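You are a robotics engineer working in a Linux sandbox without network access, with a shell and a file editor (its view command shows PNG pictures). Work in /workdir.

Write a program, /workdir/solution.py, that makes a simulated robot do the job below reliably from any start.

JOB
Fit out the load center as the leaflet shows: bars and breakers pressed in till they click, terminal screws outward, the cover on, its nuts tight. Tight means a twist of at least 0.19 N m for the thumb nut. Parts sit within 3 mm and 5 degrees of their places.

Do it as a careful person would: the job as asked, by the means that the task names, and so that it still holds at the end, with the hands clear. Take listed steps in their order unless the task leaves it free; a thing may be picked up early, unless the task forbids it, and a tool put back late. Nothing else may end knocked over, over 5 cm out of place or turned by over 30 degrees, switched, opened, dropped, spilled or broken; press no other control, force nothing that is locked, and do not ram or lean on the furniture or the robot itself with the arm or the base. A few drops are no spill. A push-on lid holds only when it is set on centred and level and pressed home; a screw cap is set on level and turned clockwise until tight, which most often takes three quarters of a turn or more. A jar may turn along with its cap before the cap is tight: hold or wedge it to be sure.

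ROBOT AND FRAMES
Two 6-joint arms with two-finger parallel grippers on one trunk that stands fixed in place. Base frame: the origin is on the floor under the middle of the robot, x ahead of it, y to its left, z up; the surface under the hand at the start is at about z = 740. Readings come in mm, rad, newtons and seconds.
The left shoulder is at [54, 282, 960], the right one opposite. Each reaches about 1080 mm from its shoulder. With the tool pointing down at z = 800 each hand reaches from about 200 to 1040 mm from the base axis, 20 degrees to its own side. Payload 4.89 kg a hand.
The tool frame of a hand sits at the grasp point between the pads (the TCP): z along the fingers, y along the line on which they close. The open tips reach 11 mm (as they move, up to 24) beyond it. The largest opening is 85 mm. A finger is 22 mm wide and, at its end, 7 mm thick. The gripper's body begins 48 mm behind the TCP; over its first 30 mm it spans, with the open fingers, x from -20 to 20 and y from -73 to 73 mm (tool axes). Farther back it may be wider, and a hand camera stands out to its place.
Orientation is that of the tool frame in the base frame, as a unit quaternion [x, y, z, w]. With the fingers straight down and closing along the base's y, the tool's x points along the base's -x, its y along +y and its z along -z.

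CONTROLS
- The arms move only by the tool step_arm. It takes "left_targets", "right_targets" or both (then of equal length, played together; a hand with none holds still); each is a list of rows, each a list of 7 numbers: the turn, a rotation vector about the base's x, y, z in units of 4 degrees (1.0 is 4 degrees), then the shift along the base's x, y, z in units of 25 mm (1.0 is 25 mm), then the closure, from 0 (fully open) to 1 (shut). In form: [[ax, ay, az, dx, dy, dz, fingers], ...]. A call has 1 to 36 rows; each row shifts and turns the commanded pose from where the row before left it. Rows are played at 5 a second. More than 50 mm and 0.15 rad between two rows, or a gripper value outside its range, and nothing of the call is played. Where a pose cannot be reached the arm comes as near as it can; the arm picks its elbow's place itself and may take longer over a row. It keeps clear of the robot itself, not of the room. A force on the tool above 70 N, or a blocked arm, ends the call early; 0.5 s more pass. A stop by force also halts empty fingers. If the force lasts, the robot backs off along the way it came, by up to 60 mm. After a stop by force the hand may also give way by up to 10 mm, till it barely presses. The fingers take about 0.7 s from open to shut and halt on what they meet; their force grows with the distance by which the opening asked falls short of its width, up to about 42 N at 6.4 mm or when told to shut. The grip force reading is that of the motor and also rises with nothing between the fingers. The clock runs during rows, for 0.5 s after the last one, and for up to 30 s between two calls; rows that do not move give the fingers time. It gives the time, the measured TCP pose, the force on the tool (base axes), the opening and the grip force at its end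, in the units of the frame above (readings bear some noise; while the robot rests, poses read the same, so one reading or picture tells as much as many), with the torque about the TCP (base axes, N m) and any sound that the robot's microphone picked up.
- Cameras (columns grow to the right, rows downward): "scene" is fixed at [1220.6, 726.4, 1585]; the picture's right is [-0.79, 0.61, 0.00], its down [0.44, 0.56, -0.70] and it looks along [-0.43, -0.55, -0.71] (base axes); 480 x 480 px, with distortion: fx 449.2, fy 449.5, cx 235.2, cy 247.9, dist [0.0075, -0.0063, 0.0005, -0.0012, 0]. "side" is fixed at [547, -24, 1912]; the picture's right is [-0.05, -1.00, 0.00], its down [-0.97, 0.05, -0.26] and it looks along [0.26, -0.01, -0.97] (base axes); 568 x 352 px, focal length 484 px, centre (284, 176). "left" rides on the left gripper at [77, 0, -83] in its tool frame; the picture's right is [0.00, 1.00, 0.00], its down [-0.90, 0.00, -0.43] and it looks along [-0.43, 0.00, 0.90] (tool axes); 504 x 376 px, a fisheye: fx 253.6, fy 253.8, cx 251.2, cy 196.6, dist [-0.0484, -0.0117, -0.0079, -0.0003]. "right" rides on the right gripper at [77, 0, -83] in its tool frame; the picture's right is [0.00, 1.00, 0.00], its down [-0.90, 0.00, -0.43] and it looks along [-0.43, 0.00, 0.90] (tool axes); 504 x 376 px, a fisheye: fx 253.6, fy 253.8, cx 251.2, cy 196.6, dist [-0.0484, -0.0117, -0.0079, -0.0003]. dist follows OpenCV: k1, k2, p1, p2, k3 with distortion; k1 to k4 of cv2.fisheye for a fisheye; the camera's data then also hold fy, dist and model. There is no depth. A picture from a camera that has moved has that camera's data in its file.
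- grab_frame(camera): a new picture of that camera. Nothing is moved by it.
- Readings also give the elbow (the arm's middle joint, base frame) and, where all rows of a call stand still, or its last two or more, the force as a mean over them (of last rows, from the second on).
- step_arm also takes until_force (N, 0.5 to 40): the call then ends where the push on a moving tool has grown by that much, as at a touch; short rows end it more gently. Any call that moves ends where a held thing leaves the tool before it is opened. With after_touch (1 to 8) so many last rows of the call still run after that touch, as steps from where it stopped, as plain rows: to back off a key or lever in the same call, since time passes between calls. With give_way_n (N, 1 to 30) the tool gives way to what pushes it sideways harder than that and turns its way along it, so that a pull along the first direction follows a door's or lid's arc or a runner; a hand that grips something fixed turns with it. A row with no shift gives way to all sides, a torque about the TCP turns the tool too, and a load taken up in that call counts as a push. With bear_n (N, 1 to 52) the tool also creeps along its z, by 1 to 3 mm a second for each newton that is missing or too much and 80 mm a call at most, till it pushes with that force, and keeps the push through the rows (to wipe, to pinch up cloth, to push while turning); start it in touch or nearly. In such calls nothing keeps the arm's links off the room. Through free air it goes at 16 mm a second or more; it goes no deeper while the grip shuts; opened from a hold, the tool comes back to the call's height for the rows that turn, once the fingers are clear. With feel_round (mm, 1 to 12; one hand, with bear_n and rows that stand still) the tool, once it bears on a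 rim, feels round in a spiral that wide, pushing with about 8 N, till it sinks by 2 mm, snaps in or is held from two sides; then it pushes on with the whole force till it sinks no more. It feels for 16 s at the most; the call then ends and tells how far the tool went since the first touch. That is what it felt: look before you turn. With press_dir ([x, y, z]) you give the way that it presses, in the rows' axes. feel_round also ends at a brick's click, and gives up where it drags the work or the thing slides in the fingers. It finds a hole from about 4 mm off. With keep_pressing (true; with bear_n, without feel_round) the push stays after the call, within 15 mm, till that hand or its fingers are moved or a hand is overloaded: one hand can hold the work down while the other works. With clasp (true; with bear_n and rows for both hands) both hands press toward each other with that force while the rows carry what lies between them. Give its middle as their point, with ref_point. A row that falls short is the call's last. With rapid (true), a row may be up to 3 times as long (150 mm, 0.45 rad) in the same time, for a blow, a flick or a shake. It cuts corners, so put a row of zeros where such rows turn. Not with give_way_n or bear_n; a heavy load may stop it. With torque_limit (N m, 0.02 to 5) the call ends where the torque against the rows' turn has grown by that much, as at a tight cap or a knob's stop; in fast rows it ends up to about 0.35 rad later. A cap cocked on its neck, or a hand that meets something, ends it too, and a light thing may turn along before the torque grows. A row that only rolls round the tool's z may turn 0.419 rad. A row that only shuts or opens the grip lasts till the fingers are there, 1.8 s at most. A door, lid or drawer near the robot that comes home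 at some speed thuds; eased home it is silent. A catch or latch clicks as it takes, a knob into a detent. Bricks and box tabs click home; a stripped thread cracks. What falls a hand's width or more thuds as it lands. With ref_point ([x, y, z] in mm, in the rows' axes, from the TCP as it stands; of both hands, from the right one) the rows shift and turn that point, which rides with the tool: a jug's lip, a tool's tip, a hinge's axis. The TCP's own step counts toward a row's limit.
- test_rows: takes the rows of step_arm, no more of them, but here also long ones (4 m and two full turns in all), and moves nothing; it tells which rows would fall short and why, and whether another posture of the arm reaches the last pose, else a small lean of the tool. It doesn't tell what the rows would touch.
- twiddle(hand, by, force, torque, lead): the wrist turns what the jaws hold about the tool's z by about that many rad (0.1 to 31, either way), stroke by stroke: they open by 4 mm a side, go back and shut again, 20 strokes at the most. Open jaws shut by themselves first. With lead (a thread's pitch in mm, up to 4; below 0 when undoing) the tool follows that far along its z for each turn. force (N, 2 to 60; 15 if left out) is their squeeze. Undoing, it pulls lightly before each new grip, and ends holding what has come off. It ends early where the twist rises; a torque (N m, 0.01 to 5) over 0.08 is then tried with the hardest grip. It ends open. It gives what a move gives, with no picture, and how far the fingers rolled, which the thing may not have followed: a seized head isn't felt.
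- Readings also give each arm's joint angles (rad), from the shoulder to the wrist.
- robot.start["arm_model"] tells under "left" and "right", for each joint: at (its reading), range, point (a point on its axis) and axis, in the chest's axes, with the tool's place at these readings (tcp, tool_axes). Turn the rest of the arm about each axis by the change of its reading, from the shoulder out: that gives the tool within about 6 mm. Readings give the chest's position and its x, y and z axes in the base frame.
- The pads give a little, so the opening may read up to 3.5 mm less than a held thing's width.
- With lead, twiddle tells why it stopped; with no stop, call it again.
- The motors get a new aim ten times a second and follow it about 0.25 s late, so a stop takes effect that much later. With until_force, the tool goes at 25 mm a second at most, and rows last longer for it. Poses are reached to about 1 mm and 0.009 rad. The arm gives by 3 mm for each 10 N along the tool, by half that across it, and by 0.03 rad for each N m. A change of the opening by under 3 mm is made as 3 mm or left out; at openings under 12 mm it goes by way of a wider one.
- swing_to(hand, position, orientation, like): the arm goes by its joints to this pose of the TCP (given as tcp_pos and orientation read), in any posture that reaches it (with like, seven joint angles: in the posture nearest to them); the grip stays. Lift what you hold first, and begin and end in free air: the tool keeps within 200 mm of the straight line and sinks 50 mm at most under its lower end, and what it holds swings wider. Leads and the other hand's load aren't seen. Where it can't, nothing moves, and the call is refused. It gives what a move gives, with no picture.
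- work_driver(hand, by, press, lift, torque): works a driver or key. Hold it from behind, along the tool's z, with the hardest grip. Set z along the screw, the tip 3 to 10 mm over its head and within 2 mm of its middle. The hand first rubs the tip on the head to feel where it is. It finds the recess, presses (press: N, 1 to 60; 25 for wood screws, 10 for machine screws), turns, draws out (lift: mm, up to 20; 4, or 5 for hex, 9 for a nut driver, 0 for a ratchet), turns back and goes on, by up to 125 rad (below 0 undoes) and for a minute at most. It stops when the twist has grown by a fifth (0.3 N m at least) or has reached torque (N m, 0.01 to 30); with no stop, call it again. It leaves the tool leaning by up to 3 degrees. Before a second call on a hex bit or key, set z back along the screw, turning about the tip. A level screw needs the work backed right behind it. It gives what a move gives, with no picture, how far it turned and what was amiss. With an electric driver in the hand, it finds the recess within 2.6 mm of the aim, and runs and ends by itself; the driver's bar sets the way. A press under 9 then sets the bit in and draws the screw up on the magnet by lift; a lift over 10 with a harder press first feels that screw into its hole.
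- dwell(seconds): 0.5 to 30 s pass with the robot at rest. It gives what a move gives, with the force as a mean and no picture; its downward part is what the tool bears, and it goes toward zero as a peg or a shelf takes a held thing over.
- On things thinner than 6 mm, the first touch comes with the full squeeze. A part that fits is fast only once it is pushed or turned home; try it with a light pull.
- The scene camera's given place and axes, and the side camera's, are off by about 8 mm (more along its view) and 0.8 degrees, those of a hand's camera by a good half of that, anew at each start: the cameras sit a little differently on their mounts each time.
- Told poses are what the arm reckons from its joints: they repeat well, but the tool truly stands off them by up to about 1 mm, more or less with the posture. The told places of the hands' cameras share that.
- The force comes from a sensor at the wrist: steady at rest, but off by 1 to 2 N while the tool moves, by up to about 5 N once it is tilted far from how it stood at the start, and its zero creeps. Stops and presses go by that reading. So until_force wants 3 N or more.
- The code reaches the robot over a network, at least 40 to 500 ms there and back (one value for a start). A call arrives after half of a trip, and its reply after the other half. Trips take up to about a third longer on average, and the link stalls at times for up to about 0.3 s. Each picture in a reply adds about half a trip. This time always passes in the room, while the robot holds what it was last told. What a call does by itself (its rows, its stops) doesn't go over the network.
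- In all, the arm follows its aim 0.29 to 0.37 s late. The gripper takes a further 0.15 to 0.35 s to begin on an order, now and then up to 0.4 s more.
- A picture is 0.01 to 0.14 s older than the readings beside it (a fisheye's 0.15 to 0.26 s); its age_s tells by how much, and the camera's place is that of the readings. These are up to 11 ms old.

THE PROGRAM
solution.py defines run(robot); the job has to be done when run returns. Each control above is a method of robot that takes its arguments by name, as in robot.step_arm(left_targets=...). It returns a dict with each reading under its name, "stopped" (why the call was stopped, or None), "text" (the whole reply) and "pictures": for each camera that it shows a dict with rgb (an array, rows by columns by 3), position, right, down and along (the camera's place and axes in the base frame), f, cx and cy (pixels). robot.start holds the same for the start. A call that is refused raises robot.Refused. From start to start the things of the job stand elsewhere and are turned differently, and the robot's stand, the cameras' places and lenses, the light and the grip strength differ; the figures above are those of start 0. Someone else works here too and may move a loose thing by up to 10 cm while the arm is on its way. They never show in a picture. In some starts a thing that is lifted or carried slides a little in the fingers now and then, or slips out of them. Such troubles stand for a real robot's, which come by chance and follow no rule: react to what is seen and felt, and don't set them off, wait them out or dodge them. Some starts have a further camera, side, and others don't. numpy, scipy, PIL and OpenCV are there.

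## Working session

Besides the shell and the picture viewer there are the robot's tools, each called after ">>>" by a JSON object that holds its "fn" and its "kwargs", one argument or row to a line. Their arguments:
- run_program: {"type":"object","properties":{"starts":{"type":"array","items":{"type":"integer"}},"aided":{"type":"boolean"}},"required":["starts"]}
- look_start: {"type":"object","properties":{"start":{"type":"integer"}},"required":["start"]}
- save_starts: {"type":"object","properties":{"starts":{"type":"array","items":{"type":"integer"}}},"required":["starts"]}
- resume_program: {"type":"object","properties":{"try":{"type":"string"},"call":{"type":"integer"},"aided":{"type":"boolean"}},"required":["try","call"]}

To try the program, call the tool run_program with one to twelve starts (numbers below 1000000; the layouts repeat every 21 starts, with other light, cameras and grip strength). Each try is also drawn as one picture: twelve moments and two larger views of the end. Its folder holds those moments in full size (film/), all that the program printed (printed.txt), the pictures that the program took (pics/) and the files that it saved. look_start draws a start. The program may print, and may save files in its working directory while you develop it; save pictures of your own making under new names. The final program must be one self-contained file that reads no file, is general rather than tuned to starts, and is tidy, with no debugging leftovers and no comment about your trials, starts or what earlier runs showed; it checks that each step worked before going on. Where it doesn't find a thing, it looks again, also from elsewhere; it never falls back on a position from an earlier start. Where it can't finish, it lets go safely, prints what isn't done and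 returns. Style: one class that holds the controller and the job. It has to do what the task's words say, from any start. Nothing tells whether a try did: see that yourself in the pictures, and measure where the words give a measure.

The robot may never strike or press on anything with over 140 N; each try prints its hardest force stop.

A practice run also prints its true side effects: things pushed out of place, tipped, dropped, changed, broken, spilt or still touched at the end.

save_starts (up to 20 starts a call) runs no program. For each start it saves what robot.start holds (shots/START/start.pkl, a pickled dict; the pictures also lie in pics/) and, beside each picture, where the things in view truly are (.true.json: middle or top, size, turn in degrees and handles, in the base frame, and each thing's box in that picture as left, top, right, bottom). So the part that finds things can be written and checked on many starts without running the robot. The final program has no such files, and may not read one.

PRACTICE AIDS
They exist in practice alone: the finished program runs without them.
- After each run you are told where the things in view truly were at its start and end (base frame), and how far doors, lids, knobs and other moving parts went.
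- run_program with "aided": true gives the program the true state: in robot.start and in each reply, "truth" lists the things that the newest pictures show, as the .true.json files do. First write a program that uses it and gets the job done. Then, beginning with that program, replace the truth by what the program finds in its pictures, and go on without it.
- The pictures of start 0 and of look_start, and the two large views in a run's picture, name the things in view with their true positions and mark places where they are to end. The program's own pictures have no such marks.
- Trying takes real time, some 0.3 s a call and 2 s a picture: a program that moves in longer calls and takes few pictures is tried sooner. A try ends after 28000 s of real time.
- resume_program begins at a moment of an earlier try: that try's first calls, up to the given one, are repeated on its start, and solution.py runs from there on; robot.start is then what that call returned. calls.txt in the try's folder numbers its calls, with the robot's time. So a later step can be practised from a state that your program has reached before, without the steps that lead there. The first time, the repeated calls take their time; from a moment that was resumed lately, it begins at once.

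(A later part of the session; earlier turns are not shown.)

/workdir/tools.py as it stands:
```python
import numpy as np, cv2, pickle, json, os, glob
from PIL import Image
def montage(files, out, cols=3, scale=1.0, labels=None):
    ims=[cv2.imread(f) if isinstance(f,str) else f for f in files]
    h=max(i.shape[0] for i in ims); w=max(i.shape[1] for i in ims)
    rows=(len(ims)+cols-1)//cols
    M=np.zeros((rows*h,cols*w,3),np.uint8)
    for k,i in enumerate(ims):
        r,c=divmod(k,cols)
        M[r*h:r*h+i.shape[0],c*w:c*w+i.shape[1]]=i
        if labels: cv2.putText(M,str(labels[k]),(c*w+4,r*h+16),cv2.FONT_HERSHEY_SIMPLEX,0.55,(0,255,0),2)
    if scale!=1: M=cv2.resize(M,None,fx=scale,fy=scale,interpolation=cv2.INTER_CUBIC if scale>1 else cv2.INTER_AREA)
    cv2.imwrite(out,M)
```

View /workdir/tmp/m1.png

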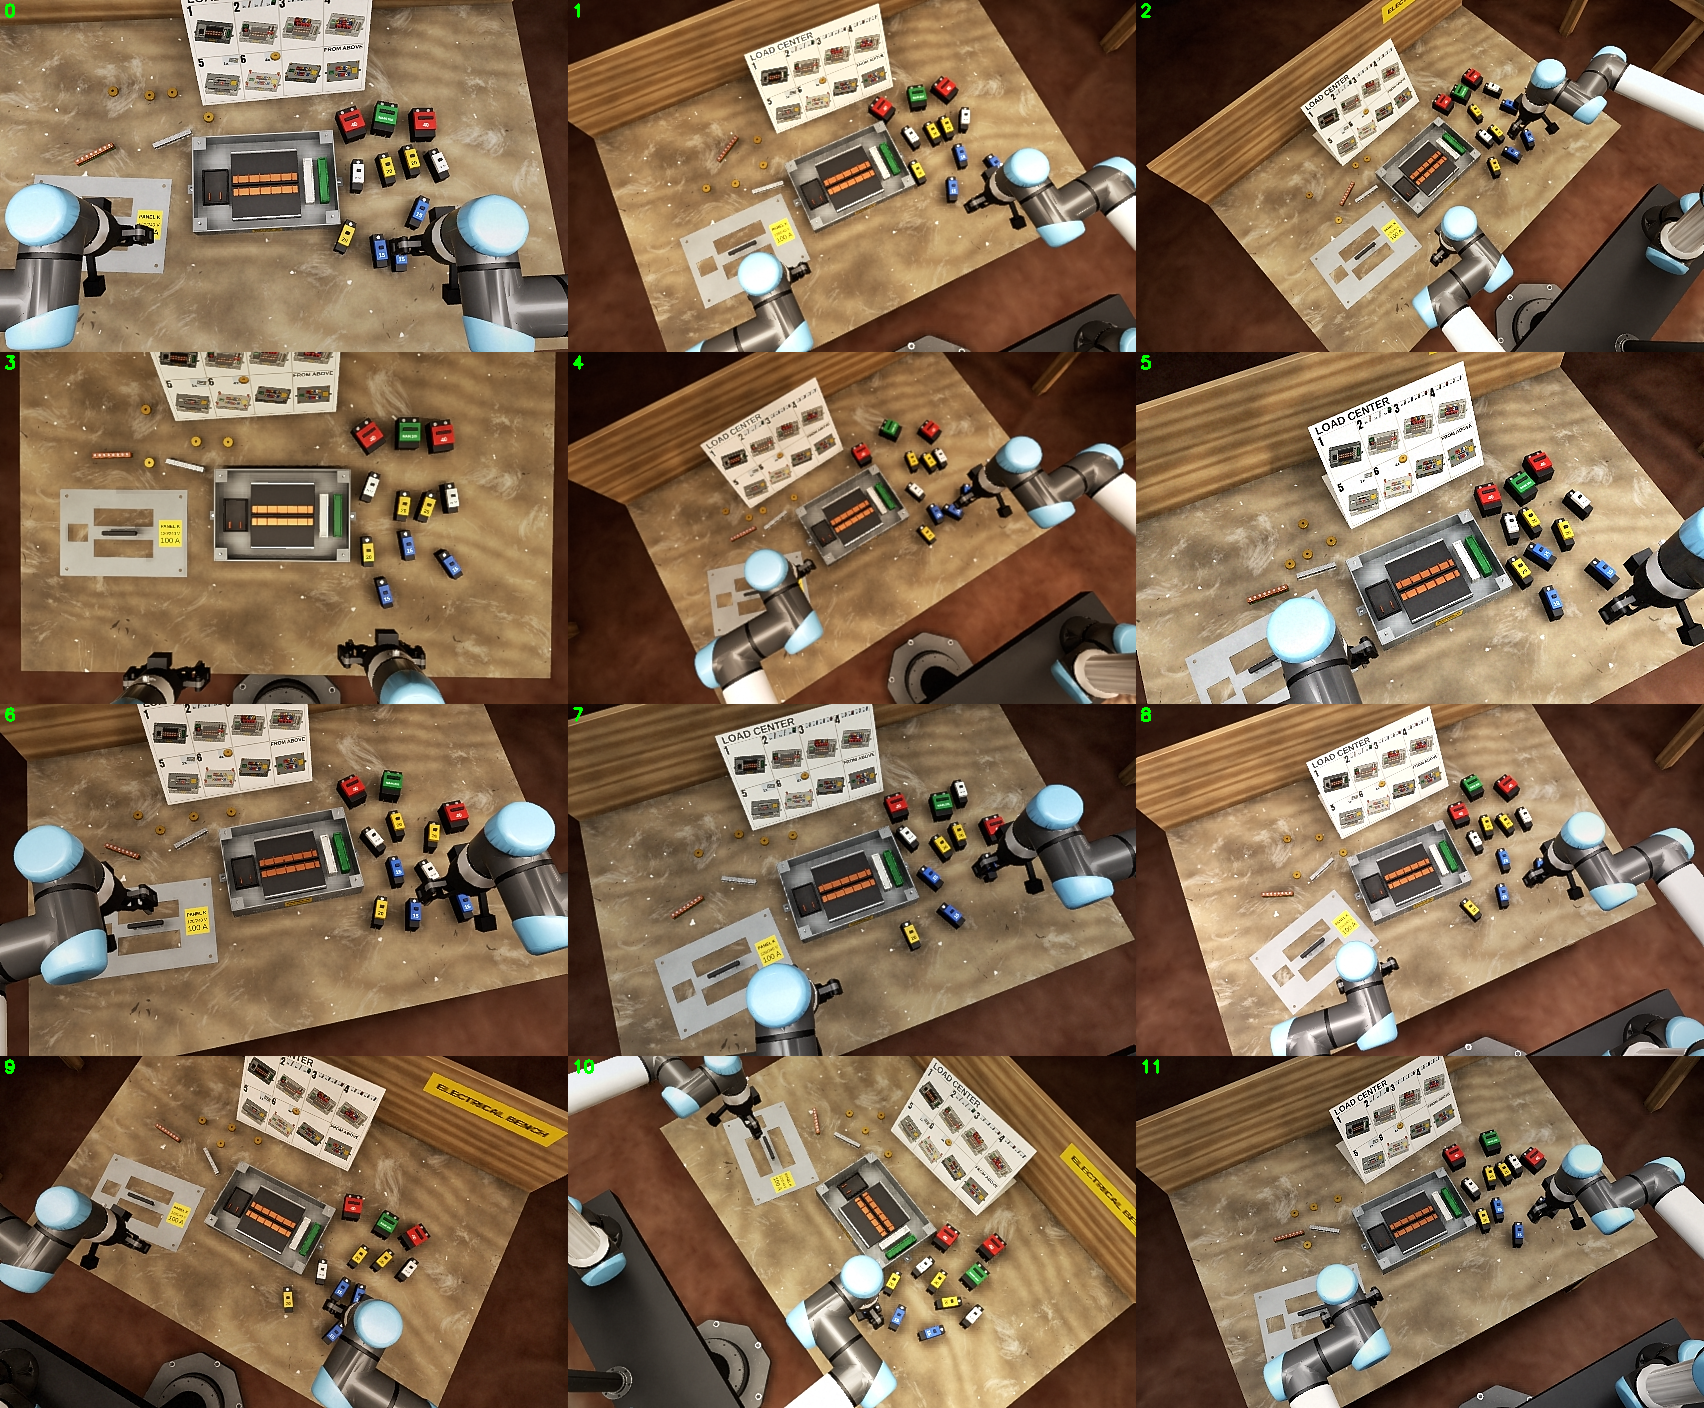

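View /workdir/tmp/m2.png

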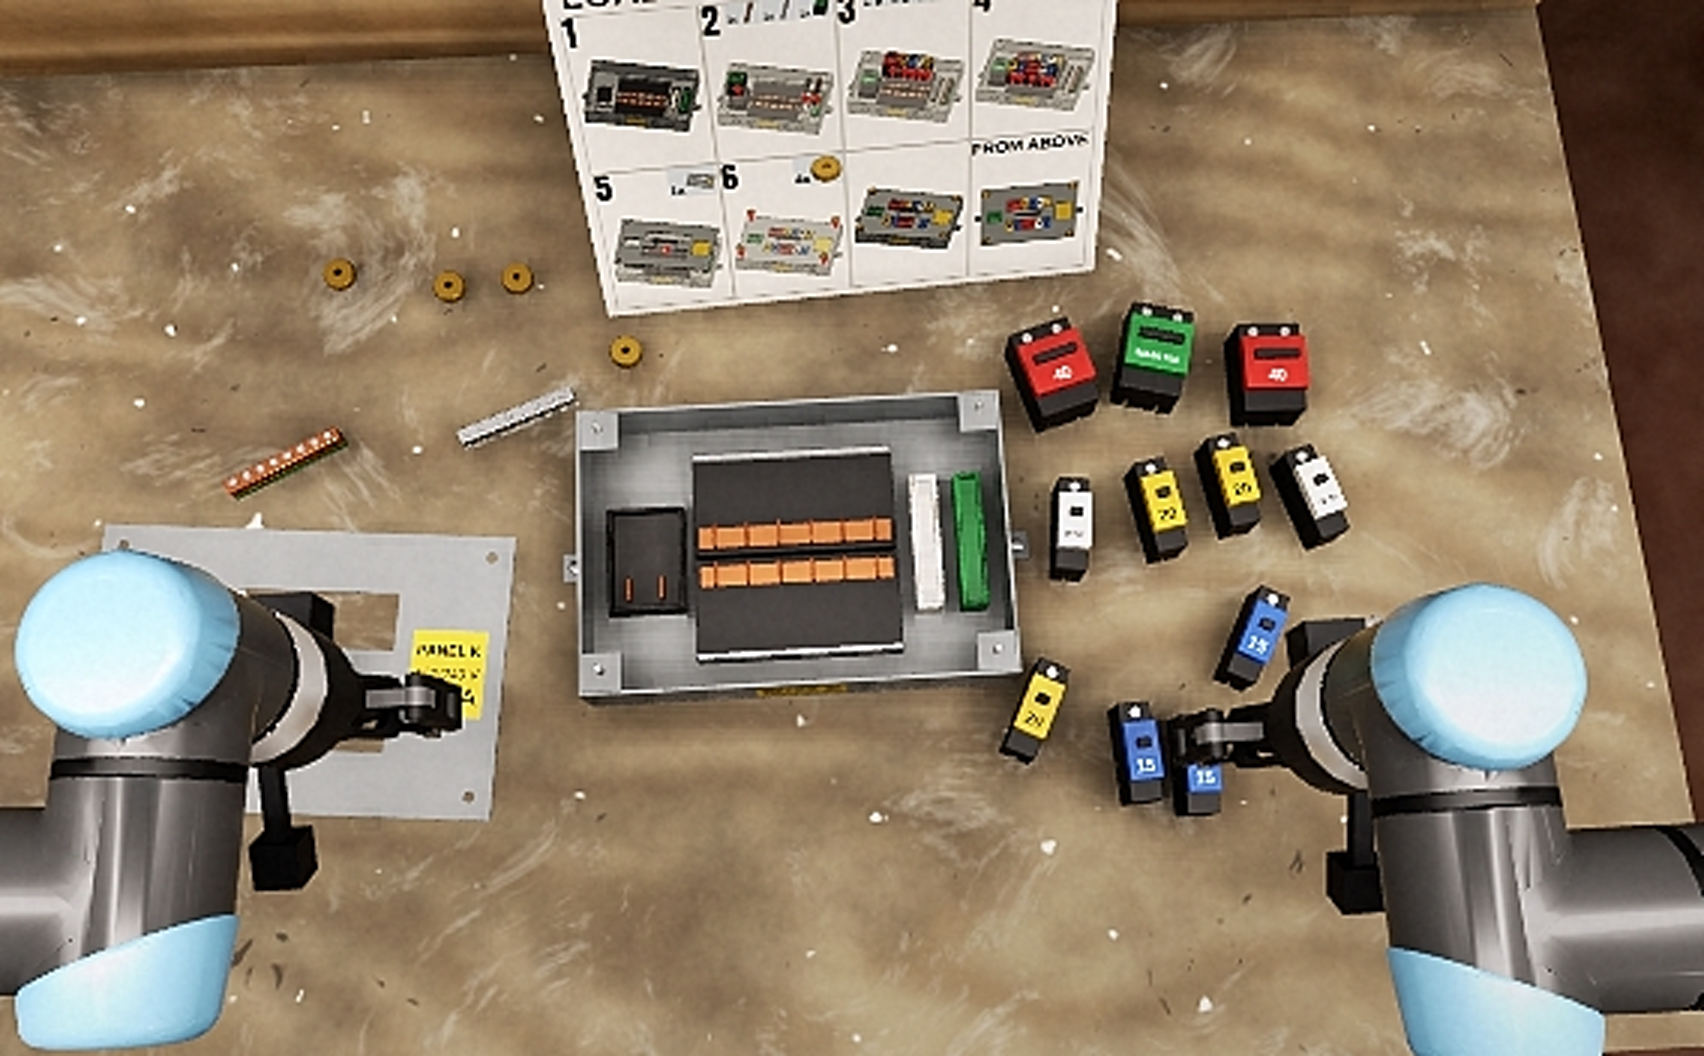

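```bash
cd /workdir && python3 -c "
from tools import *
montage(['shots/%d/pics/000_side.png'%i for i in range(12,20)],'tmp/m1.png',3,1,labels=list(range(12,20)))
for i in range(20):
    T={}
    for c in ['scene','side','left','right']:
        f='shots/%d/pics/000_%s.true.json'%(i,c)
        if os.path.exists(f):
            for t in json.load(open(f))['things']:
                T[(t['name'],tuple(t['centre']))]=t
    s=pickle.load(open('shots/%d/start.pkl'%i,'rb'))
    print(i,len(T),list(s['pictures']),s['left_tcp_pos'],s['right_tcp_pos'],s['chest position'], {c:(p['rgb'].shape,p['f']) for c,p in s['pictures'].items()})
    print('   ',' '.join('%s(%d,%d,%d|%d)'%(k[0][:3],*k[1],t['yaw']) for k,t in sorted(T.items())))
"

```

```text
0 16 ['scene', 'right', 'left', 'side'] [660.5, 258.5, 1050.4] [618.6, -289.2, 1040.9] [-0.2, -0.1, 960.0] {'scene': ((480, 480, 3), 449.2), 'right': ((376, 504, 3), 253.6), 'left': ((376, 504, 3), 253.6), 'side': ((352, 568, 3), 483.6)}
    bra(630,-303,773|-91) bra(642,-258,773|-87) bra(679,-182,773|-116) bra(728,-360,773|-118) bra(825,-223,773|-97) bra(837,-295,773|-81) bra(842,-422,773|-73) bra(855,-356,773|-81) dou(949,-399,773|-92) dou(959,-221,773|-74) gro(920,419,750|25) mai(970,-306,773|-105) neu(949,227,750|21) pan(749,410,759|-95) thu(1004,136,747|-85) thu(1076,228,747|-71)
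1 16 ['scene', 'right', 'left', 'side'] [571.4, 287.2, 1087.1] [540.4, -248.4, 1070.1] [0.1, -0.0, 960.1] {'scene': ((480, 480, 3), 427.4), 'right': ((376, 504, 3), 253.6), 'left': ((376, 504, 3), 253.6), 'side': ((352, 568, 3), 483.6)}
    bra(646,-271,773|-114) bra(655,-430,773|-85) bra(731,-347,773|-102) bra(740,-199,773|-90) bra(835,-352,773|-96) bra(836,-419,773|-121) bra(836,-302,773|-90) bra(853,-234,773|-83) dou(956,-413,773|-68) dou(980,-193,773|-63) gro(1076,314,750|31) mai(970,-316,773|-106) neu(900,246,750|-7) pan(754,386,759|-90) thu(957,334,747|-122) thu(1065,215,747|-113)
2 16 ['scene', 'right', 'left', 'side'] [514.4, 223.0, 1060.7] [617.7, -208.2, 1078.0] [-0.1, -0.0, 959.8] {'scene': ((480, 480, 3), 513.8), 'right': ((376, 504, 3), 253.6), 'left': ((376, 504, 3), 253.6), 'side': ((352, 568, 3), 399.6)}
    bra(626,-362,773|-118) bra(626,-267,773|-79) bra(640,-176,773|-117) bra(729,-290,773|-96) bra(747,-243,773|-91) bra(773,-423,773|-71) bra(850,-300,773|-102) bra(875,-434,773|-72) dou(973,-239,773|-77) dou(974,-414,773|-84) gro(962,295,750|21) mai(956,-324,773|-71) neu(909,244,750|-7) pan(746,392,759|-95) thu(1018,144,747|-100) thu(1029,195,747|-108)
3 16 ['scene', 'right', 'left', 'side'] [526.3, 193.2, 1077.2] [574.3, -184.5, 1091.2] [0.1, -0.1, 960.1] {'scene': ((480, 480, 3), 433.7), 'right': ((376, 504, 3), 253.6), 'left': ((376, 504, 3), 253.6), 'side': ((352, 568, 3), 458.5)}
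    bra(624,-261,773|-75) bra(698,-425,773|-55) bra(729,-217,773|-86) bra(745,-317,773|-79) bra(843,-363,773|-108) bra(845,-304,773|-97) bra(866,-424,773|-81) bra(893,-223,773|-110) dou(1021,-398,773|-82) dou(1022,-218,773|-54) gro(975,446,750|2) mai(1029,-316,773|-90) neu(949,254,750|-14) pan(772,421,759|-90) thu(1011,142,747|-117) thu(1012,226,747|-100)
4 16 ['scene', 'right', 'left', 'side'] [684.2, 271.0, 1059.3] [624.1, -278.9, 1038.0] [-0.0, -0.1, 960.0] {'scene': ((480, 480, 3), 648.7), 'right': ((376, 504, 3), 253.6), 'left': ((376, 504, 3), 253.6), 'side': ((352, 568, 3), 336.1)}
    bra(618,-189,773|-82) bra(639,-321,773|-61) bra(665,-260,773|-95) bra(668,-400,773|-124) bra(774,-246,773|-74) bra(837,-398,773|-95) bra(845,-352,773|-90) bra(882,-300,773|-102) dou(949,-430,773|-74) dou(1004,-154,773|-92) gro(970,373,750|-3) mai(1033,-304,773|-57) neu(953,247,750|9) pan(756,425,759|-109) thu(996,147,747|-112) thu(1011,270,747|-105)
5 16 ['scene', 'right', 'left', 'side'] [631.3, 263.0, 1057.0] [512.3, -227.3, 1105.3] [0.1, -0.1, 960.2] {'scene': ((480, 480, 3), 474.1), 'right': ((376, 504, 3), 253.6), 'left': ((376, 504, 3), 253.6), 'side': ((352, 568, 3), 483.6)}
    bra(634,-242,773|-100) bra(645,-397,773|-73) bra(736,-212,773|-84) bra(751,-282,773|-62) bra(778,-368,773|-100) bra(838,-452,773|-76) bra(845,-306,773|-88) bra(853,-253,773|-104) dou(954,-242,773|-99) dou(985,-419,773|-90) gro(953,374,750|-4) mai(947,-340,773|-81) neu(961,244,750|-6) pan(790,420,759|-84) thu(1015,250,747|-121) thu(1024,182,747|-63)
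6 16 ['scene', 'right', 'left', 'side'] [657.8, 347.7, 1076.8] [575.4, -256.3, 1066.6] [-0.1, 0.0, 960.0] {'scene': ((480, 480, 3), 654.2), 'right': ((376, 504, 3), 253.6), 'left': ((376, 504, 3), 253.6), 'side': ((352, 568, 3), 451.6)}
    bra(614,-407,773|-88) bra(616,-278,773|-107) bra(639,-197,773|-113) bra(711,-348,773|-77) bra(737,-266,773|-92) bra(815,-390,773|-110) bra(833,-232,773|-67) bra(866,-305,773|-89) dou(861,-469,773|-89) dou(995,-215,773|-73) gro(946,439,750|-32) mai(990,-327,773|-111) neu(947,250,750|21) pan(723,391,759|-94) thu(1007,129,747|-63) thu(1014,235,747|-95)
7 16 ['scene', 'right', 'left', 'side'] [529.9, 182.0, 1105.7] [661.8, -307.4, 1029.0] [0.2, -0.1, 960.1] {'scene': ((480, 480, 3), 585.4), 'right': ((376, 504, 3), 253.6), 'left': ((376, 504, 3), 253.6), 'side': ((352, 568, 3), 424.5)}
    bra(620,-113,773|-87) bra(634,-239,773|-63) bra(727,-398,773|-99) bra(754,-229,773|-64) bra(828,-295,773|-79) bra(847,-356,773|-93) bra(890,-214,773|-71) bra(973,-419,773|-98) dou(829,-464,773|-93) dou(996,-222,773|-91) gro(916,445,750|16) mai(954,-350,773|-100) neu(942,287,750|-26) pan(707,389,759|-84) thu(1025,98,747|-91) thu(1037,183,747|-75)
8 16 ['scene', 'right', 'left', 'side'] [509.2, 233.7, 1066.4] [557.8, -268.8, 1105.3] [0.2, -0.0, 960.2] {'scene': ((480, 480, 3), 512.8), 'right': ((376, 504, 3), 253.6), 'left': ((376, 504, 3), 253.6), 'side': ((352, 568, 3), 473.7)}
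    bra(623,-128,773|-73) bra(624,-241,773|-105) bra(652,-395,773|-113) bra(731,-300,773|-100) bra(827,-243,773|-88) bra(837,-434,773|-92) bra(844,-365,773|-80) bra(863,-303,773|-98) dou(942,-238,773|-92) dou(968,-436,773|-74) gro(928,419,750|-22) mai(1017,-326,773|-85) neu(951,256,750|23) pan(712,372,759|-72) thu(979,171,747|-88) thu(1064,226,747|-85)
9 16 ['scene', 'right', 'left', 'side'] [560.8, 238.1, 1024.6] [646.1, -324.6, 1018.0] [-0.1, -0.1, 960.0] {'scene': ((480, 480, 3), 379.6), 'right': ((376, 504, 3), 253.6), 'left': ((376, 504, 3), 253.6), 'side': ((352, 568, 3), 376.2)}
    bra(602,-335,773|-107) bra(622,-170,773|-58) bra(726,-296,773|-96) bra(731,-351,773|-81) bra(745,-220,773|-71) bra(841,-298,773|-100) bra(866,-368,773|-107) bra(875,-447,773|-102) dou(974,-212,773|-71) dou(980,-425,773|-120) gro(919,452,750|-7) mai(972,-329,773|-94) neu(900,270,750|-34) pan(678,397,759|-83) thu(1039,170,747|-107) thu(1039,271,747|-70)
10 16 ['scene', 'right', 'left', 'side'] [617.8, 346.4, 1032.3] [570.1, -256.8, 1099.3] [0.2, 0.0, 960.1] {'scene': ((480, 480, 3), 510.5), 'right': ((376, 504, 3), 253.6), 'left': ((376, 504, 3), 253.6), 'side': ((352, 568, 3), 476.4)}
    bra(614,-249,773|-102) bra(675,-313,773|-61) bra(727,-220,773|-65) bra(730,-408,773|-108) bra(827,-368,773|-117) bra(834,-235,773|-85) bra(841,-297,773|-73) bra(860,-440,773|-80) dou(953,-202,773|-77) dou(1050,-309,773|-86) gro(860,398,750|-26) mai(946,-350,773|-84) neu(905,273,750|25) pan(667,397,759|-102) thu(989,149,747|-94) thu(1060,285,747|-100)
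11 16 ['scene', 'right', 'left', 'side'] [554.9, 292.4, 1102.6] [567.4, -279.0, 1066.5] [-0.1, 0.1, 960.0] {'scene': ((480, 480, 3), 610.5), 'right': ((376, 504, 3), 253.6), 'left': ((376, 504, 3), 253.6), 'side': ((352, 568, 3), 483.6)}
    bra(618,-279,773|-120) bra(656,-417,773|-68) bra(713,-202,773|-101) bra(724,-265,773|-108) bra(831,-352,773|-90) bra(831,-223,773|-82) bra(840,-398,773|-90) bra(840,-302,773|-105) dou(827,-470,773|-75) dou(963,-232,773|-89) gro(965,388,750|-11) mai(956,-373,773|-98) neu(932,274,750|-36) pan(697,415,759|-100) thu(1014,190,747|-61) thu(1024,274,747|-74)
12 16 ['scene', 'right', 'left', 'side'] [525.2, 276.6, 1057.8] [685.5, -317.8, 1013.4] [0.0, 0.0, 959.9] {'scene': ((480, 480, 3), 392.9), 'right': ((376, 504, 3), 253.6), 'left': ((376, 504, 3), 253.6), 'side': ((352, 568, 3), 483.6)}
    bra(620,-312,773|-69) bra(697,-228,773|-68) bra(741,-345,773|-95) bra(843,-230,773|-85) bra(848,-457,773|-92) bra(851,-297,773|-97) bra(854,-372,773|-102) bra(955,-411,773|-72) dou(1034,-200,773|-69) dou(1056,-350,773|-116) gro(848,304,750|-9) mai(952,-281,773|-86) neu(925,250,750|28) pan(674,364,759|-94) thu(1021,122,747|-116) thu(1031,189,747|-93)
13 16 ['scene', 'right', 'left', 'side'] [547.2, 256.3, 1009.7] [385.0, -613.1, 1034.9] [-0.0, 0.1, 960.1] {'scene': ((480, 480, 3), 413.5), 'right': ((376, 504, 3), 253.6), 'left': ((376, 504, 3), 253.6), 'side': ((352, 568, 3), 483.6)}
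    bra(645,-360,773|-103) bra(648,-291,773|-102) bra(667,-196,773|-109) bra(696,-438,773|-110) bra(793,-225,773|-86) bra(845,-298,773|-93) bra(882,-386,773|-95) bra(916,-447,773|-119) dou(938,-227,773|-88) dou(1053,-386,773|-107) gro(1075,399,750|-14) mai(951,-311,773|-98) neu(934,245,750|6) pan(680,369,759|-82) thu(991,159,747|-82) thu(996,245,747|-76)
14 16 ['scene', 'right', 'left', 'side'] [690.1, 367.6, 1051.3] [515.5, -220.0, 1073.1] [-0.0, 0.0, 960.0] {'scene': ((480, 480, 3), 475.5), 'right': ((376, 504, 3), 253.6), 'left': ((376, 504, 3), 253.6), 'side': ((352, 568, 3), 401.2)}
    bra(614,-276,773|-109) bra(661,-371,773|-116) bra(681,-217,773|-101) bra(709,-271,773|-90) bra(811,-231,773|-89) bra(839,-433,773|-73) bra(841,-371,773|-90) bra(867,-293,773|-78) dou(951,-405,773|-90) dou(977,-217,773|-104) gro(948,356,750|-2) mai(989,-323,773|-77) neu(969,186,750|-8) pan(752,418,759|-98) thu(924,211,747|-87) thu(1088,246,747|-108)
15 16 ['scene', 'right', 'left', 'side'] [688.9, 297.1, 1024.3] [628.5, -304.6, 1014.0] [-0.0, -0.0, 960.1] {'scene': ((480, 480, 3), 397.1), 'right': ((376, 504, 3), 253.6), 'left': ((376, 504, 3), 253.6), 'side': ((352, 568, 3), 466.5)}
    bra(636,-321,773|-76) bra(721,-425,773|-123) bra(725,-223,773|-102) bra(744,-340,773|-94) bra(833,-290,773|-91) bra(833,-236,773|-110) bra(837,-381,773|-78) bra(844,-450,773|-121) dou(948,-422,773|-120) dou(972,-209,773|-62) gro(939,376,750|-3) mai(967,-327,773|-86) neu(887,290,750|-4) pan(697,381,759|-97) thu(993,141,747|-59) thu(1020,217,747|-54)
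16 16 ['scene', 'right', 'left', 'side'] [655.5, 267.9, 1023.6] [551.8, -235.5, 1048.0] [0.0, -0.2, 960.0] {'scene': ((480, 480, 3), 565.8), 'right': ((376, 504, 3), 253.6), 'left': ((376, 504, 3), 253.6), 'side': ((352, 568, 3), 441.6)}
    bra(655,-207,773|-119) bra(657,-348,773|-81) bra(660,-278,773|-76) bra(725,-410,773|-99) bra(755,-241,773|-116) bra(827,-453,773|-97) bra(852,-385,773|-89) bra(863,-290,773|-82) dou(945,-445,773|-84) dou(993,-212,773|-84) gro(917,385,750|-10) mai(979,-291,773|-97) neu(959,283,750|-1) pan(700,399,759|-98) thu(1002,212,747|-124) thu(1026,261,747|-78)
17 16 ['scene', 'right', 'left', 'side'] [572.1, 272.0, 1103.5] [535.6, -165.3, 1085.4] [-0.3, 0.1, 959.9] {'scene': ((480, 480, 3), 654.2), 'right': ((376, 504, 3), 253.6), 'left': ((376, 504, 3), 253.6), 'side': ((352, 568, 3), 483.6)}
    bra(609,-210,773|-61) bra(657,-343,773|-98) bra(703,-208,773|-94) bra(721,-417,773|-82) bra(755,-345,773|-78) bra(836,-284,773|-90) bra(847,-412,773|-96) bra(909,-230,773|-74) dou(961,-425,773|-103) dou(1015,-224,773|-70) gro(960,454,750|12) mai(950,-340,773|-110) neu(927,279,750|18) pan(704,414,759|-87) thu(991,171,747|-61) thu(1006,223,747|-79)
18 16 ['scene', 'right', 'left', 'side'] [516.6, 215.6, 1110.2] [401.5, -606.0, 1010.9] [0.2, 0.1, 959.9] {'scene': ((480, 480, 3), 433.3), 'right': ((376, 504, 3), 253.6), 'left': ((376, 504, 3), 253.6), 'side': ((352, 568, 3), 390.8)}
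    bra(601,-320,773|-95) bra(625,-137,773|-88) bra(629,-264,773|-78) bra(710,-353,773|-82) bra(756,-241,773|-87) bra(843,-298,773|-81) bra(855,-364,773|-82) bra(875,-438,773|-99) dou(966,-240,773|-107) dou(977,-443,773|-110) gro(962,272,750|16) mai(950,-354,773|-92) neu(843,282,750|17) pan(668,393,759|-98) thu(1001,158,747|-104) thu(1029,207,747|-112)
19 16 ['scene', 'right', 'left', 'side'] [521.6, 205.2, 1031.3] [627.1, -221.0, 1086.4] [-0.0, -0.0, 960.0] {'scene': ((480, 480, 3), 402.6), 'right': ((376, 504, 3), 253.6), 'left': ((376, 504, 3), 253.6), 'side': ((352, 568, 3), 343.5)}
    bra(635,-252,773|-80) bra(710,-425,773|-120) bra(748,-243,773|-86) bra(749,-330,773|-106) bra(832,-400,773|-90) bra(845,-236,773|-87) bra(847,-292,773|-102) bra(857,-351,773|-93) dou(874,-468,773|-92) dou(951,-211,773|-74) gro(1077,278,750|30) mai(962,-341,773|-75) neu(937,280,750|-33) pan(690,385,759|-106) thu(998,105,747|-111) thu(1009,272,747|-79)
```

View /workdir/tmp/m1.png

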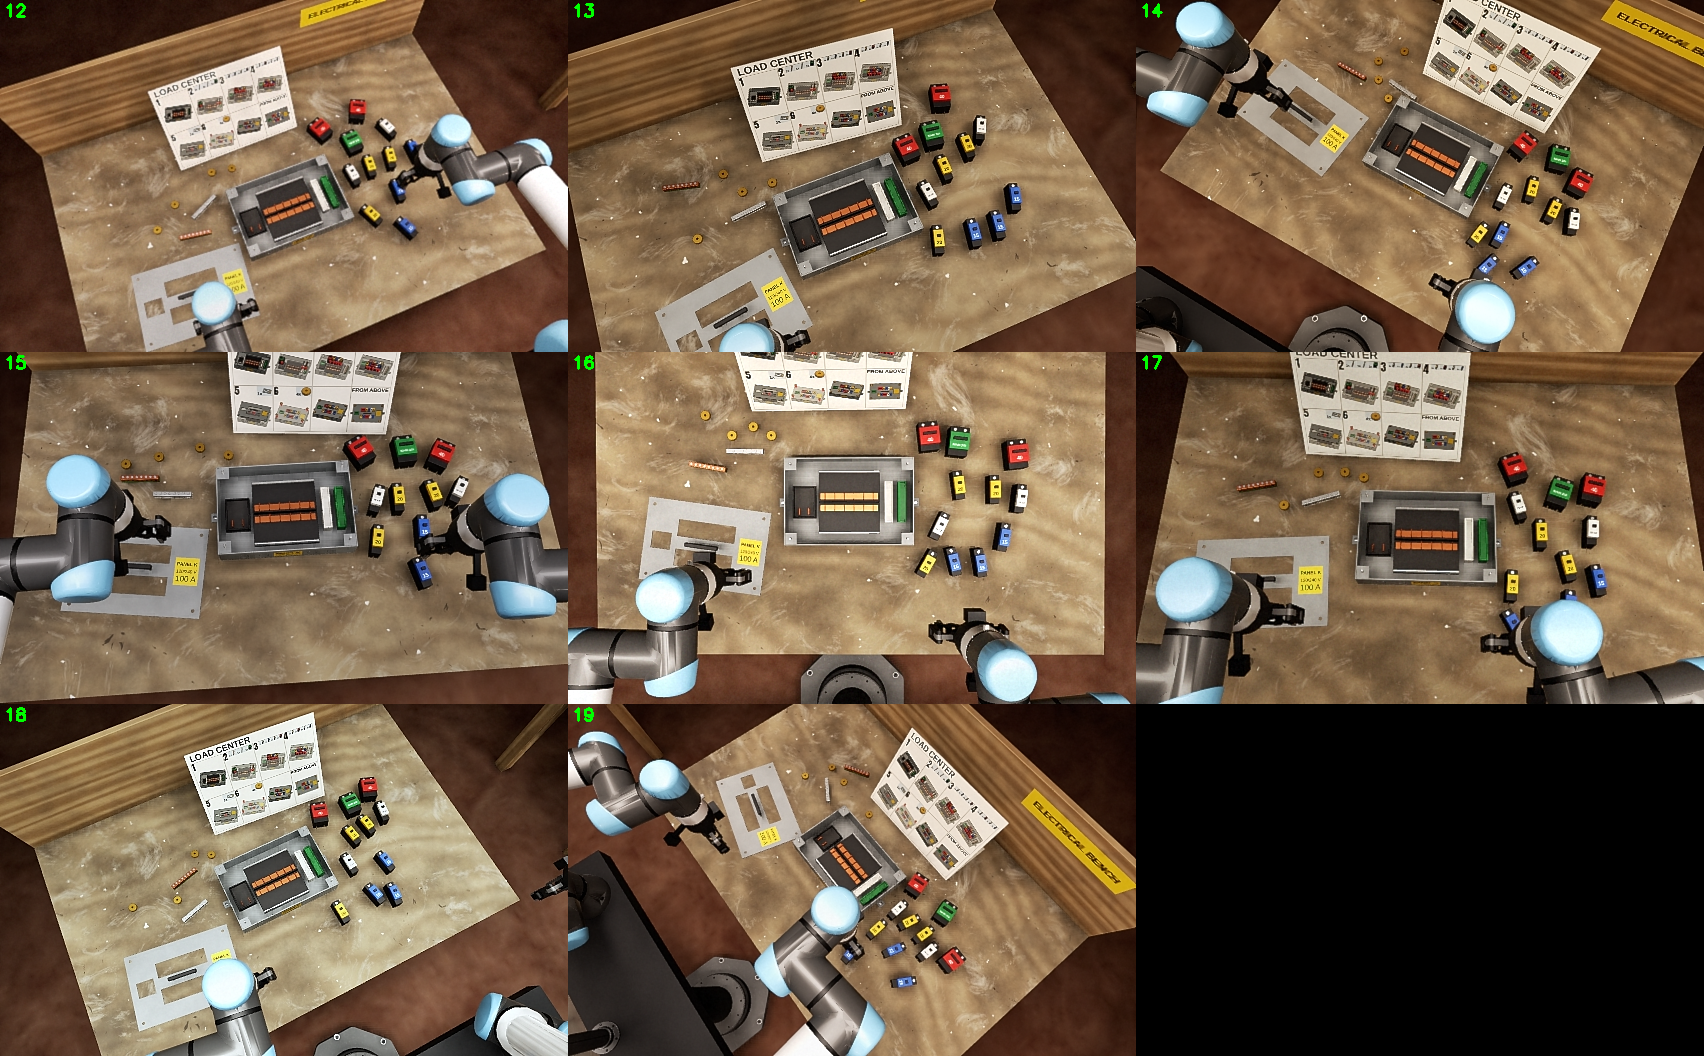

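```bash
cd /workdir && cat >> tools.py <<'EOF'

def cam_axes(c):
    R=np.array([c['right'],c['down'],c['along']],float)
    u,s,vt=np.linalg.svd(R); return u@vt
def project(c,P):
    P=np.asarray(P,float); sh=P.shape[:-1]
    q=(P.reshape(-1,3)-np.asarray(c['position']))@cam_axes(c).T
    fy=c.get('fy',c['f']); m=c.get('model')
    if m=='fisheye':
        r=np.hypot(q[:,0],q[:,1]); th=np.arctan2(r,q[:,2]); k=c['dist']; t2=th*th
        d=th*(1+t2*(k[0]+t2*(k[1]+t2*(k[2]+t2*k[3]))))/np.maximum(r,1e-9)
        x,y=q[:,0]*d,q[:,1]*d
    else:
        x,y=q[:,0]/q[:,2],q[:,1]/q[:,2]
        if m=='radial':
            k1,k2,p1,p2,k3=c['dist']; r2=x*x+y*y; g=1+r2*(k1+r2*(k2+r2*k3))
            x,y=x*g+2*p1*x*y+p2*(r2+2*x*x),y*g+p1*(r2+2*y*y)+2*p2*x*y
    return np.stack([c['cx']+c['f']*x,c['cy']+fy*y],-1).reshape(*sh,2)
def rays(c,uv):
    uv=np.asarray(uv,float).reshape(-1,2); fy=c.get('fy',c['f'])
    x=(uv[:,0]-c['cx'])/c['f']; y=(uv[:,1]-c['cy'])/fy; m=c.get('model')
    if m=='fisheye':
        d=np.hypot(x,y); th=d.copy(); k=c['dist']
        for _ in range(20):
            t2=th*th; th=d/(1+t2*(k[0]+t2*(k[1]+t2*(k[2]+t2*k[3]))))
        s=np.sin(th)/np.maximum(d,1e-9); q=np.stack([x*s,y*s,np.cos(th)],-1)
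    else:
        if m=='radial':
            k1,k2,p1,p2,k3=c['dist']; x0,y0=x.copy(),y.copy()
            for _ in range(10):
                r2=x*x+y*y; g=1+r2*(k1+r2*(k2+r2*k3))
                x,y=(x0-2*p1*x*y-p2*(r2+2*x*x))/g,(y0-p1*(r2+2*y*y)-2*p2*x*y)/g
        q=np.stack([x,y,np.ones_like(x)],-1); q/=np.linalg.norm(q,axis=1)[:,None]
    return q@cam_axes(c)
def onz(c,uv,z):
    d=rays(c,uv); p=np.asarray(c['position'],float)
    return p+d*((z-p[2])/d[:,2])[:,None]
def tri(cs,uvs):
    A=np.zeros((3,3));b=np.zeros(3)
    for c,uv in zip(cs,uvs):
        d=rays(c,uv)[0]; M=np.eye(3)-np.outer(d,d); A+=M; b+=M@np.asarray(c['position'])
    return np.linalg.solve(A,b)
def loadpic(png):
    c=json.load(open(png[:-4]+'.json')); c['rgb']=np.array(Image.open(png).convert('RGB')); return c
def ortho(c,x0,x1,y0,y1,z,res=0.5):
    """picture from above: rows run from x1 (far) to x0, columns from y1 (left) to y0"""
    xs=np.arange(x1,x0,-res); ys=np.arange(y1,y0,-res)
    X,Y=np.meshgrid(xs,ys,indexing='ij')
    uv=project(c,np.stack([X,Y,np.full_like(X,z)],-1)).astype(np.float32)
    return cv2.remap(c['rgb'],uv[...,0],uv[...,1],cv2.INTER_CUBIC)
def save(f,rgb): Image.fromarray(np.ascontiguousarray(rgb)).save(f)
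EOF
python3 -c "
from tools import *
a=loadpic('shots/0/pics/000_side.png'); b=loadpic('shots/0/pics/000_scene.png')
print(onz(a,[[203,105],[364,90]],740))
print(onz(a,[[192,137],[333,130],[340,223],[193,232]],810))
montage(['shots/%d/pics/000_scene.png'%i for i in range(12)],'tmp/m1.png',4,0.9,labels=list(range(12)))
"

```

```text
[[1059.46570831  160.0893963   740.        ]
 [1079.27537662 -263.32700475  740.        ]]
[[ 947.24828802  176.44637183  810.        ]
 [ 946.88875201 -164.11182453  810.        ]
 [ 719.86769089 -162.14850301  810.        ]
 [ 717.18888341  175.3041011   810.        ]]
```

View /workdir/tmp/m1.png

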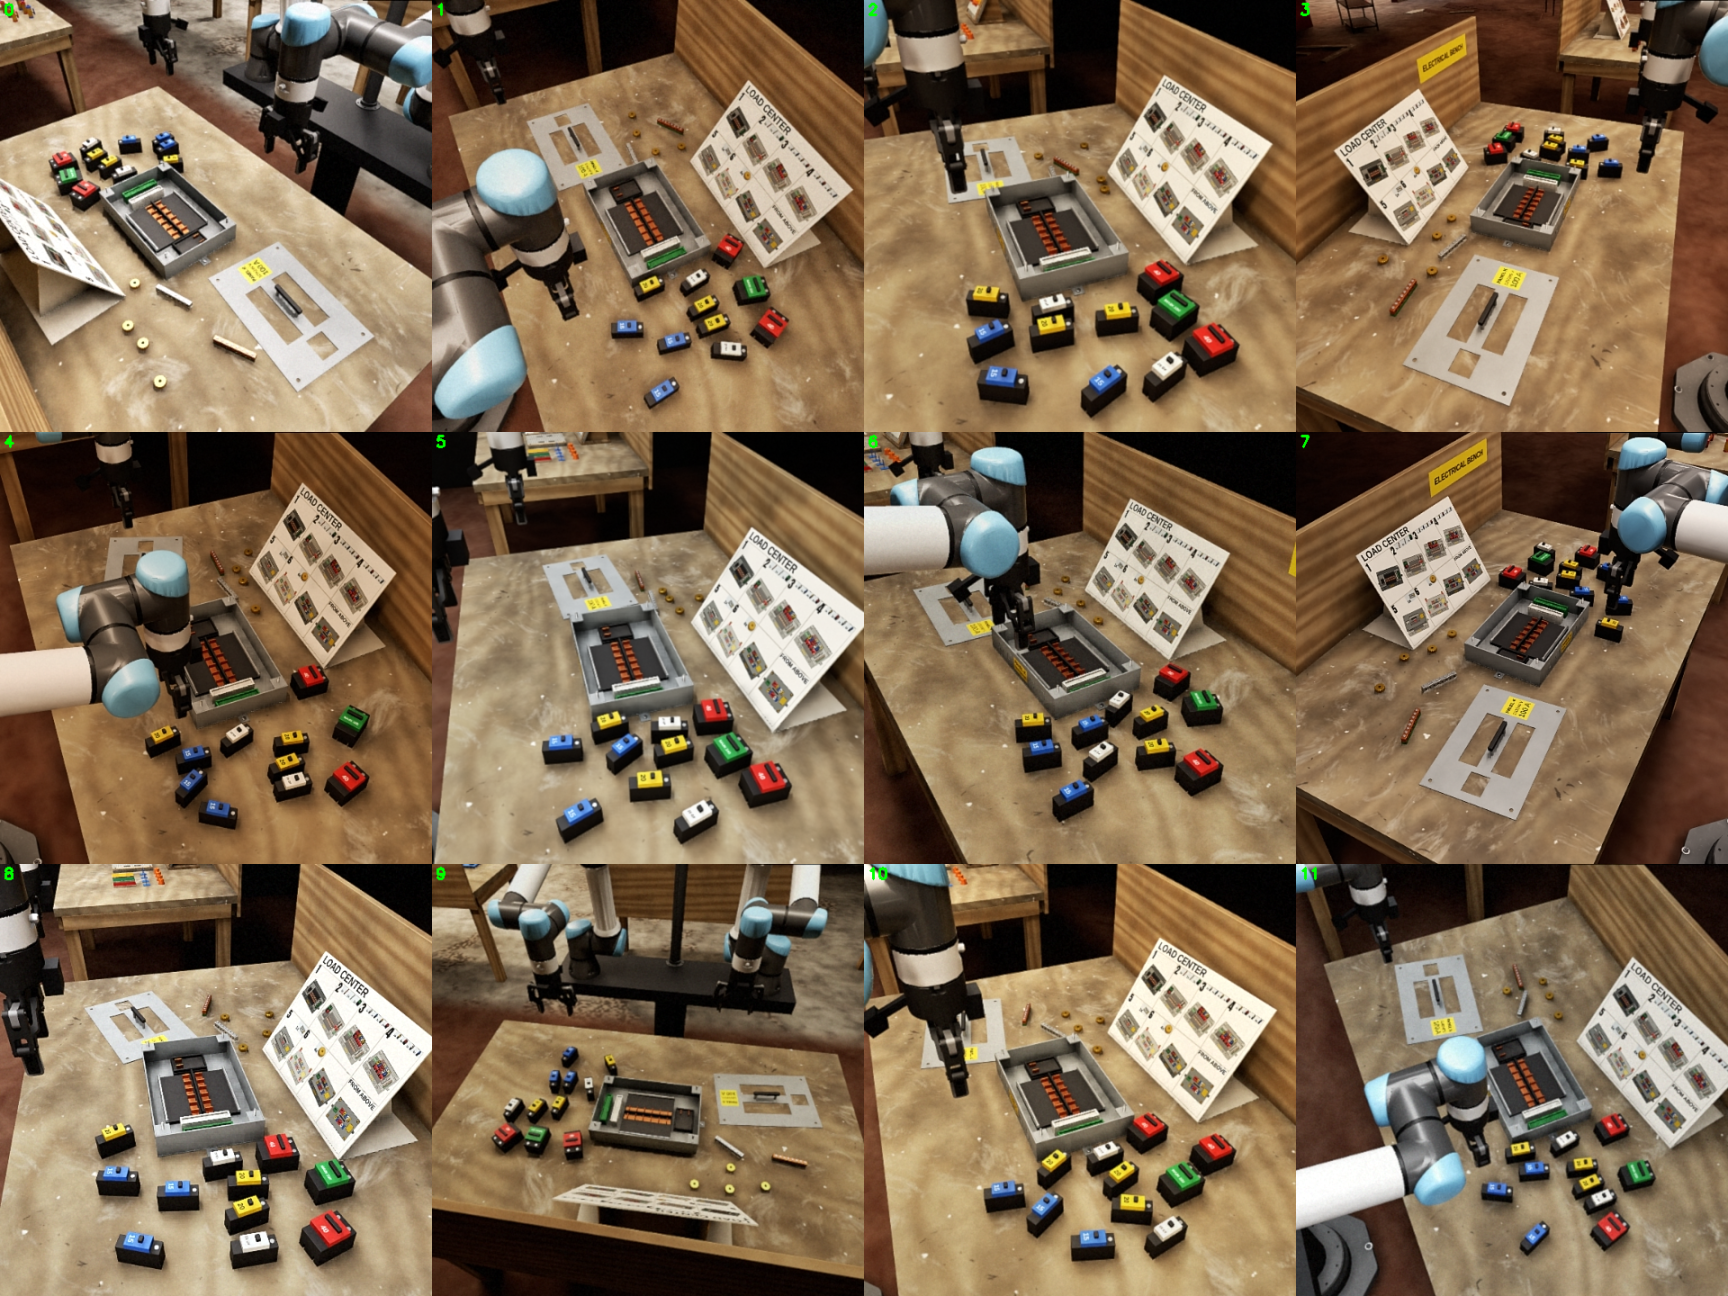

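```bash
cd /workdir && python3 -c "
from tools import *
a=loadpic('shots/1/pics/000_side.png'); b=loadpic('shots/1/pics/000_scene.png')
A=[(745-568,55),(879-568,4),(893-568,88),(779-568,132)]
B=[((748-432)/.9,81/.9),((853-432)/.9,187/.9),((770-432)/.9,268/.9),((692-432)/.9,157/.9)]
for p,q in zip(A,B): print(tri([a,b],[p,q]))
"
cat > base.py <<'EOF'
import numpy as np, cv2
from scipy.spatial.transform import Rotation as Rot

DOWN = Rot.from_quat([0, 1, 0, 0])

def down(yaw=0.0, pitch=0.0, roll=0.0):
    return Rot.from_euler('z', yaw, degrees=True) * Rot.from_euler('y', -pitch, degrees=True) * Rot.from_euler('x', roll, degrees=True) * DOWN

class Base:
    def __init__(self, robot):
        self.robot = robot
        self.last = robot.start
        self.pos = {h: np.array(robot.start[h + '_tcp_pos'], float) for h in ('left', 'right')}
        self.rot = {h: Rot.from_quat(robot.start[h + '_orientation']) for h in ('left', 'right')}
        self.grip = {h: float(np.clip(1 - robot.start[h + '_opening'] / 85., 0, 1)) for h in ('left', 'right')}
    def sync(self, r):
        self.last = r
        for h in ('left', 'right'):
            self.pos[h] = np.array(r[h + '_tcp_pos'], float)
            self.rot[h] = Rot.from_quat(r[h + '_orientation'])
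    def rows(self, h, pos, rot=None, grip=None, step=40., turn=0.12, n=None):
        rot = rot or self.rot[h]
        if grip is not None: self.grip[h] = grip
        d = np.asarray(pos, float) - self.pos[h]
        w = (rot * self.rot[h].inv()).as_rotvec()
        n = n or int(max(1, np.ceil(np.linalg.norm(d) / step), np.ceil(np.linalg.norm(w) / turn)))
        return [list(map(float, np.r_[np.degrees(w) / 4 / n, d / 25 / n, self.grip[h]])) for _ in range(n)]
    def go(self, h, pos, rot=None, grip=None, step=40., turn=0.12, n=None, show=True, **kw):
        rows = self.rows(h, pos, rot, grip, step, turn, n)
        for i in range(0, len(rows), 36):
            r = self.robot.step_arm(**{h + '_targets': rows[i:i + 36]}, **kw)
            self.sync(r)
            if r['stopped']: break
        if show: self.show(h, r)
        return r
    def show(self, h, r):
        e = (self.rot[h] * DOWN.inv()).as_euler('xyz', degrees=True).round(2)
        extra = [l for l in r['text'].split('\n') if not l.startswith(('left_', 'right_', 'chest', 'time_s'))]
        print('t%.1f' % r['time_s'], h, r[h + '_tcp_pos'], e, 'F', r[h + '_contact_force'], 'M', r[h + '_moment'], 'op', r[h + '_opening'], r[h + '_grip_force'], r['stopped'], extra)
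    def look(self, cam):
        return self.robot.grab_frame(camera=cam)['pictures'][cam]
    def cam_at(self, h, campos, rot, **kw):
        return self.go(h, np.asarray(campos, float) - rot.apply([77, 0, -83]), rot, **kw)
EOF
cat > ex1.py <<'EOF'
def run(robot):
    b = Base(robot)
    print(robot.start.keys())
    r = b.go('left', [600, 400, 1050])
    print(r['text']); print(r.keys(), r['pictures'].keys())
    r = b.go('right', [800, 0, 1050])
    r = robot.grab_frame(camera='right'); print(r['text']); print(r.keys())
    b.cam_at('right', [830, 0, 1050], down(0, -25)); b.look('right')
    b.cam_at('right', [830, 80, 960], down(0, -25)); b.look('right')
    b.cam_at('right', [830, -80, 960], down(0, -25)); b.look('right')
    b.go('right', [800, 0, 1050], down())
    b.cam_at('right', [930, -50, 1040], down(0, 35)); b.look('right')
    for y in (-200, -100, 0, 90):
        b.cam_at('right', [1010, y, 1020], down(0, 40)); b.look('right')
    for y in (90, 0, -100, -200):
        b.cam_at('right', [985, y, 930], down(0, 45)); b.look('right')
    b.go('right', [800, 0, 1050], down())
EOF
cat base.py ex1.py > solution.py
```

```text
[1216.95025516  145.15579762  990.59094606]
[1207.3983416  -277.49818153  992.01930935]
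[1066.38831445 -278.31163472  706.60008566]
[1058.84598013  143.43267773  756.20305266]
```

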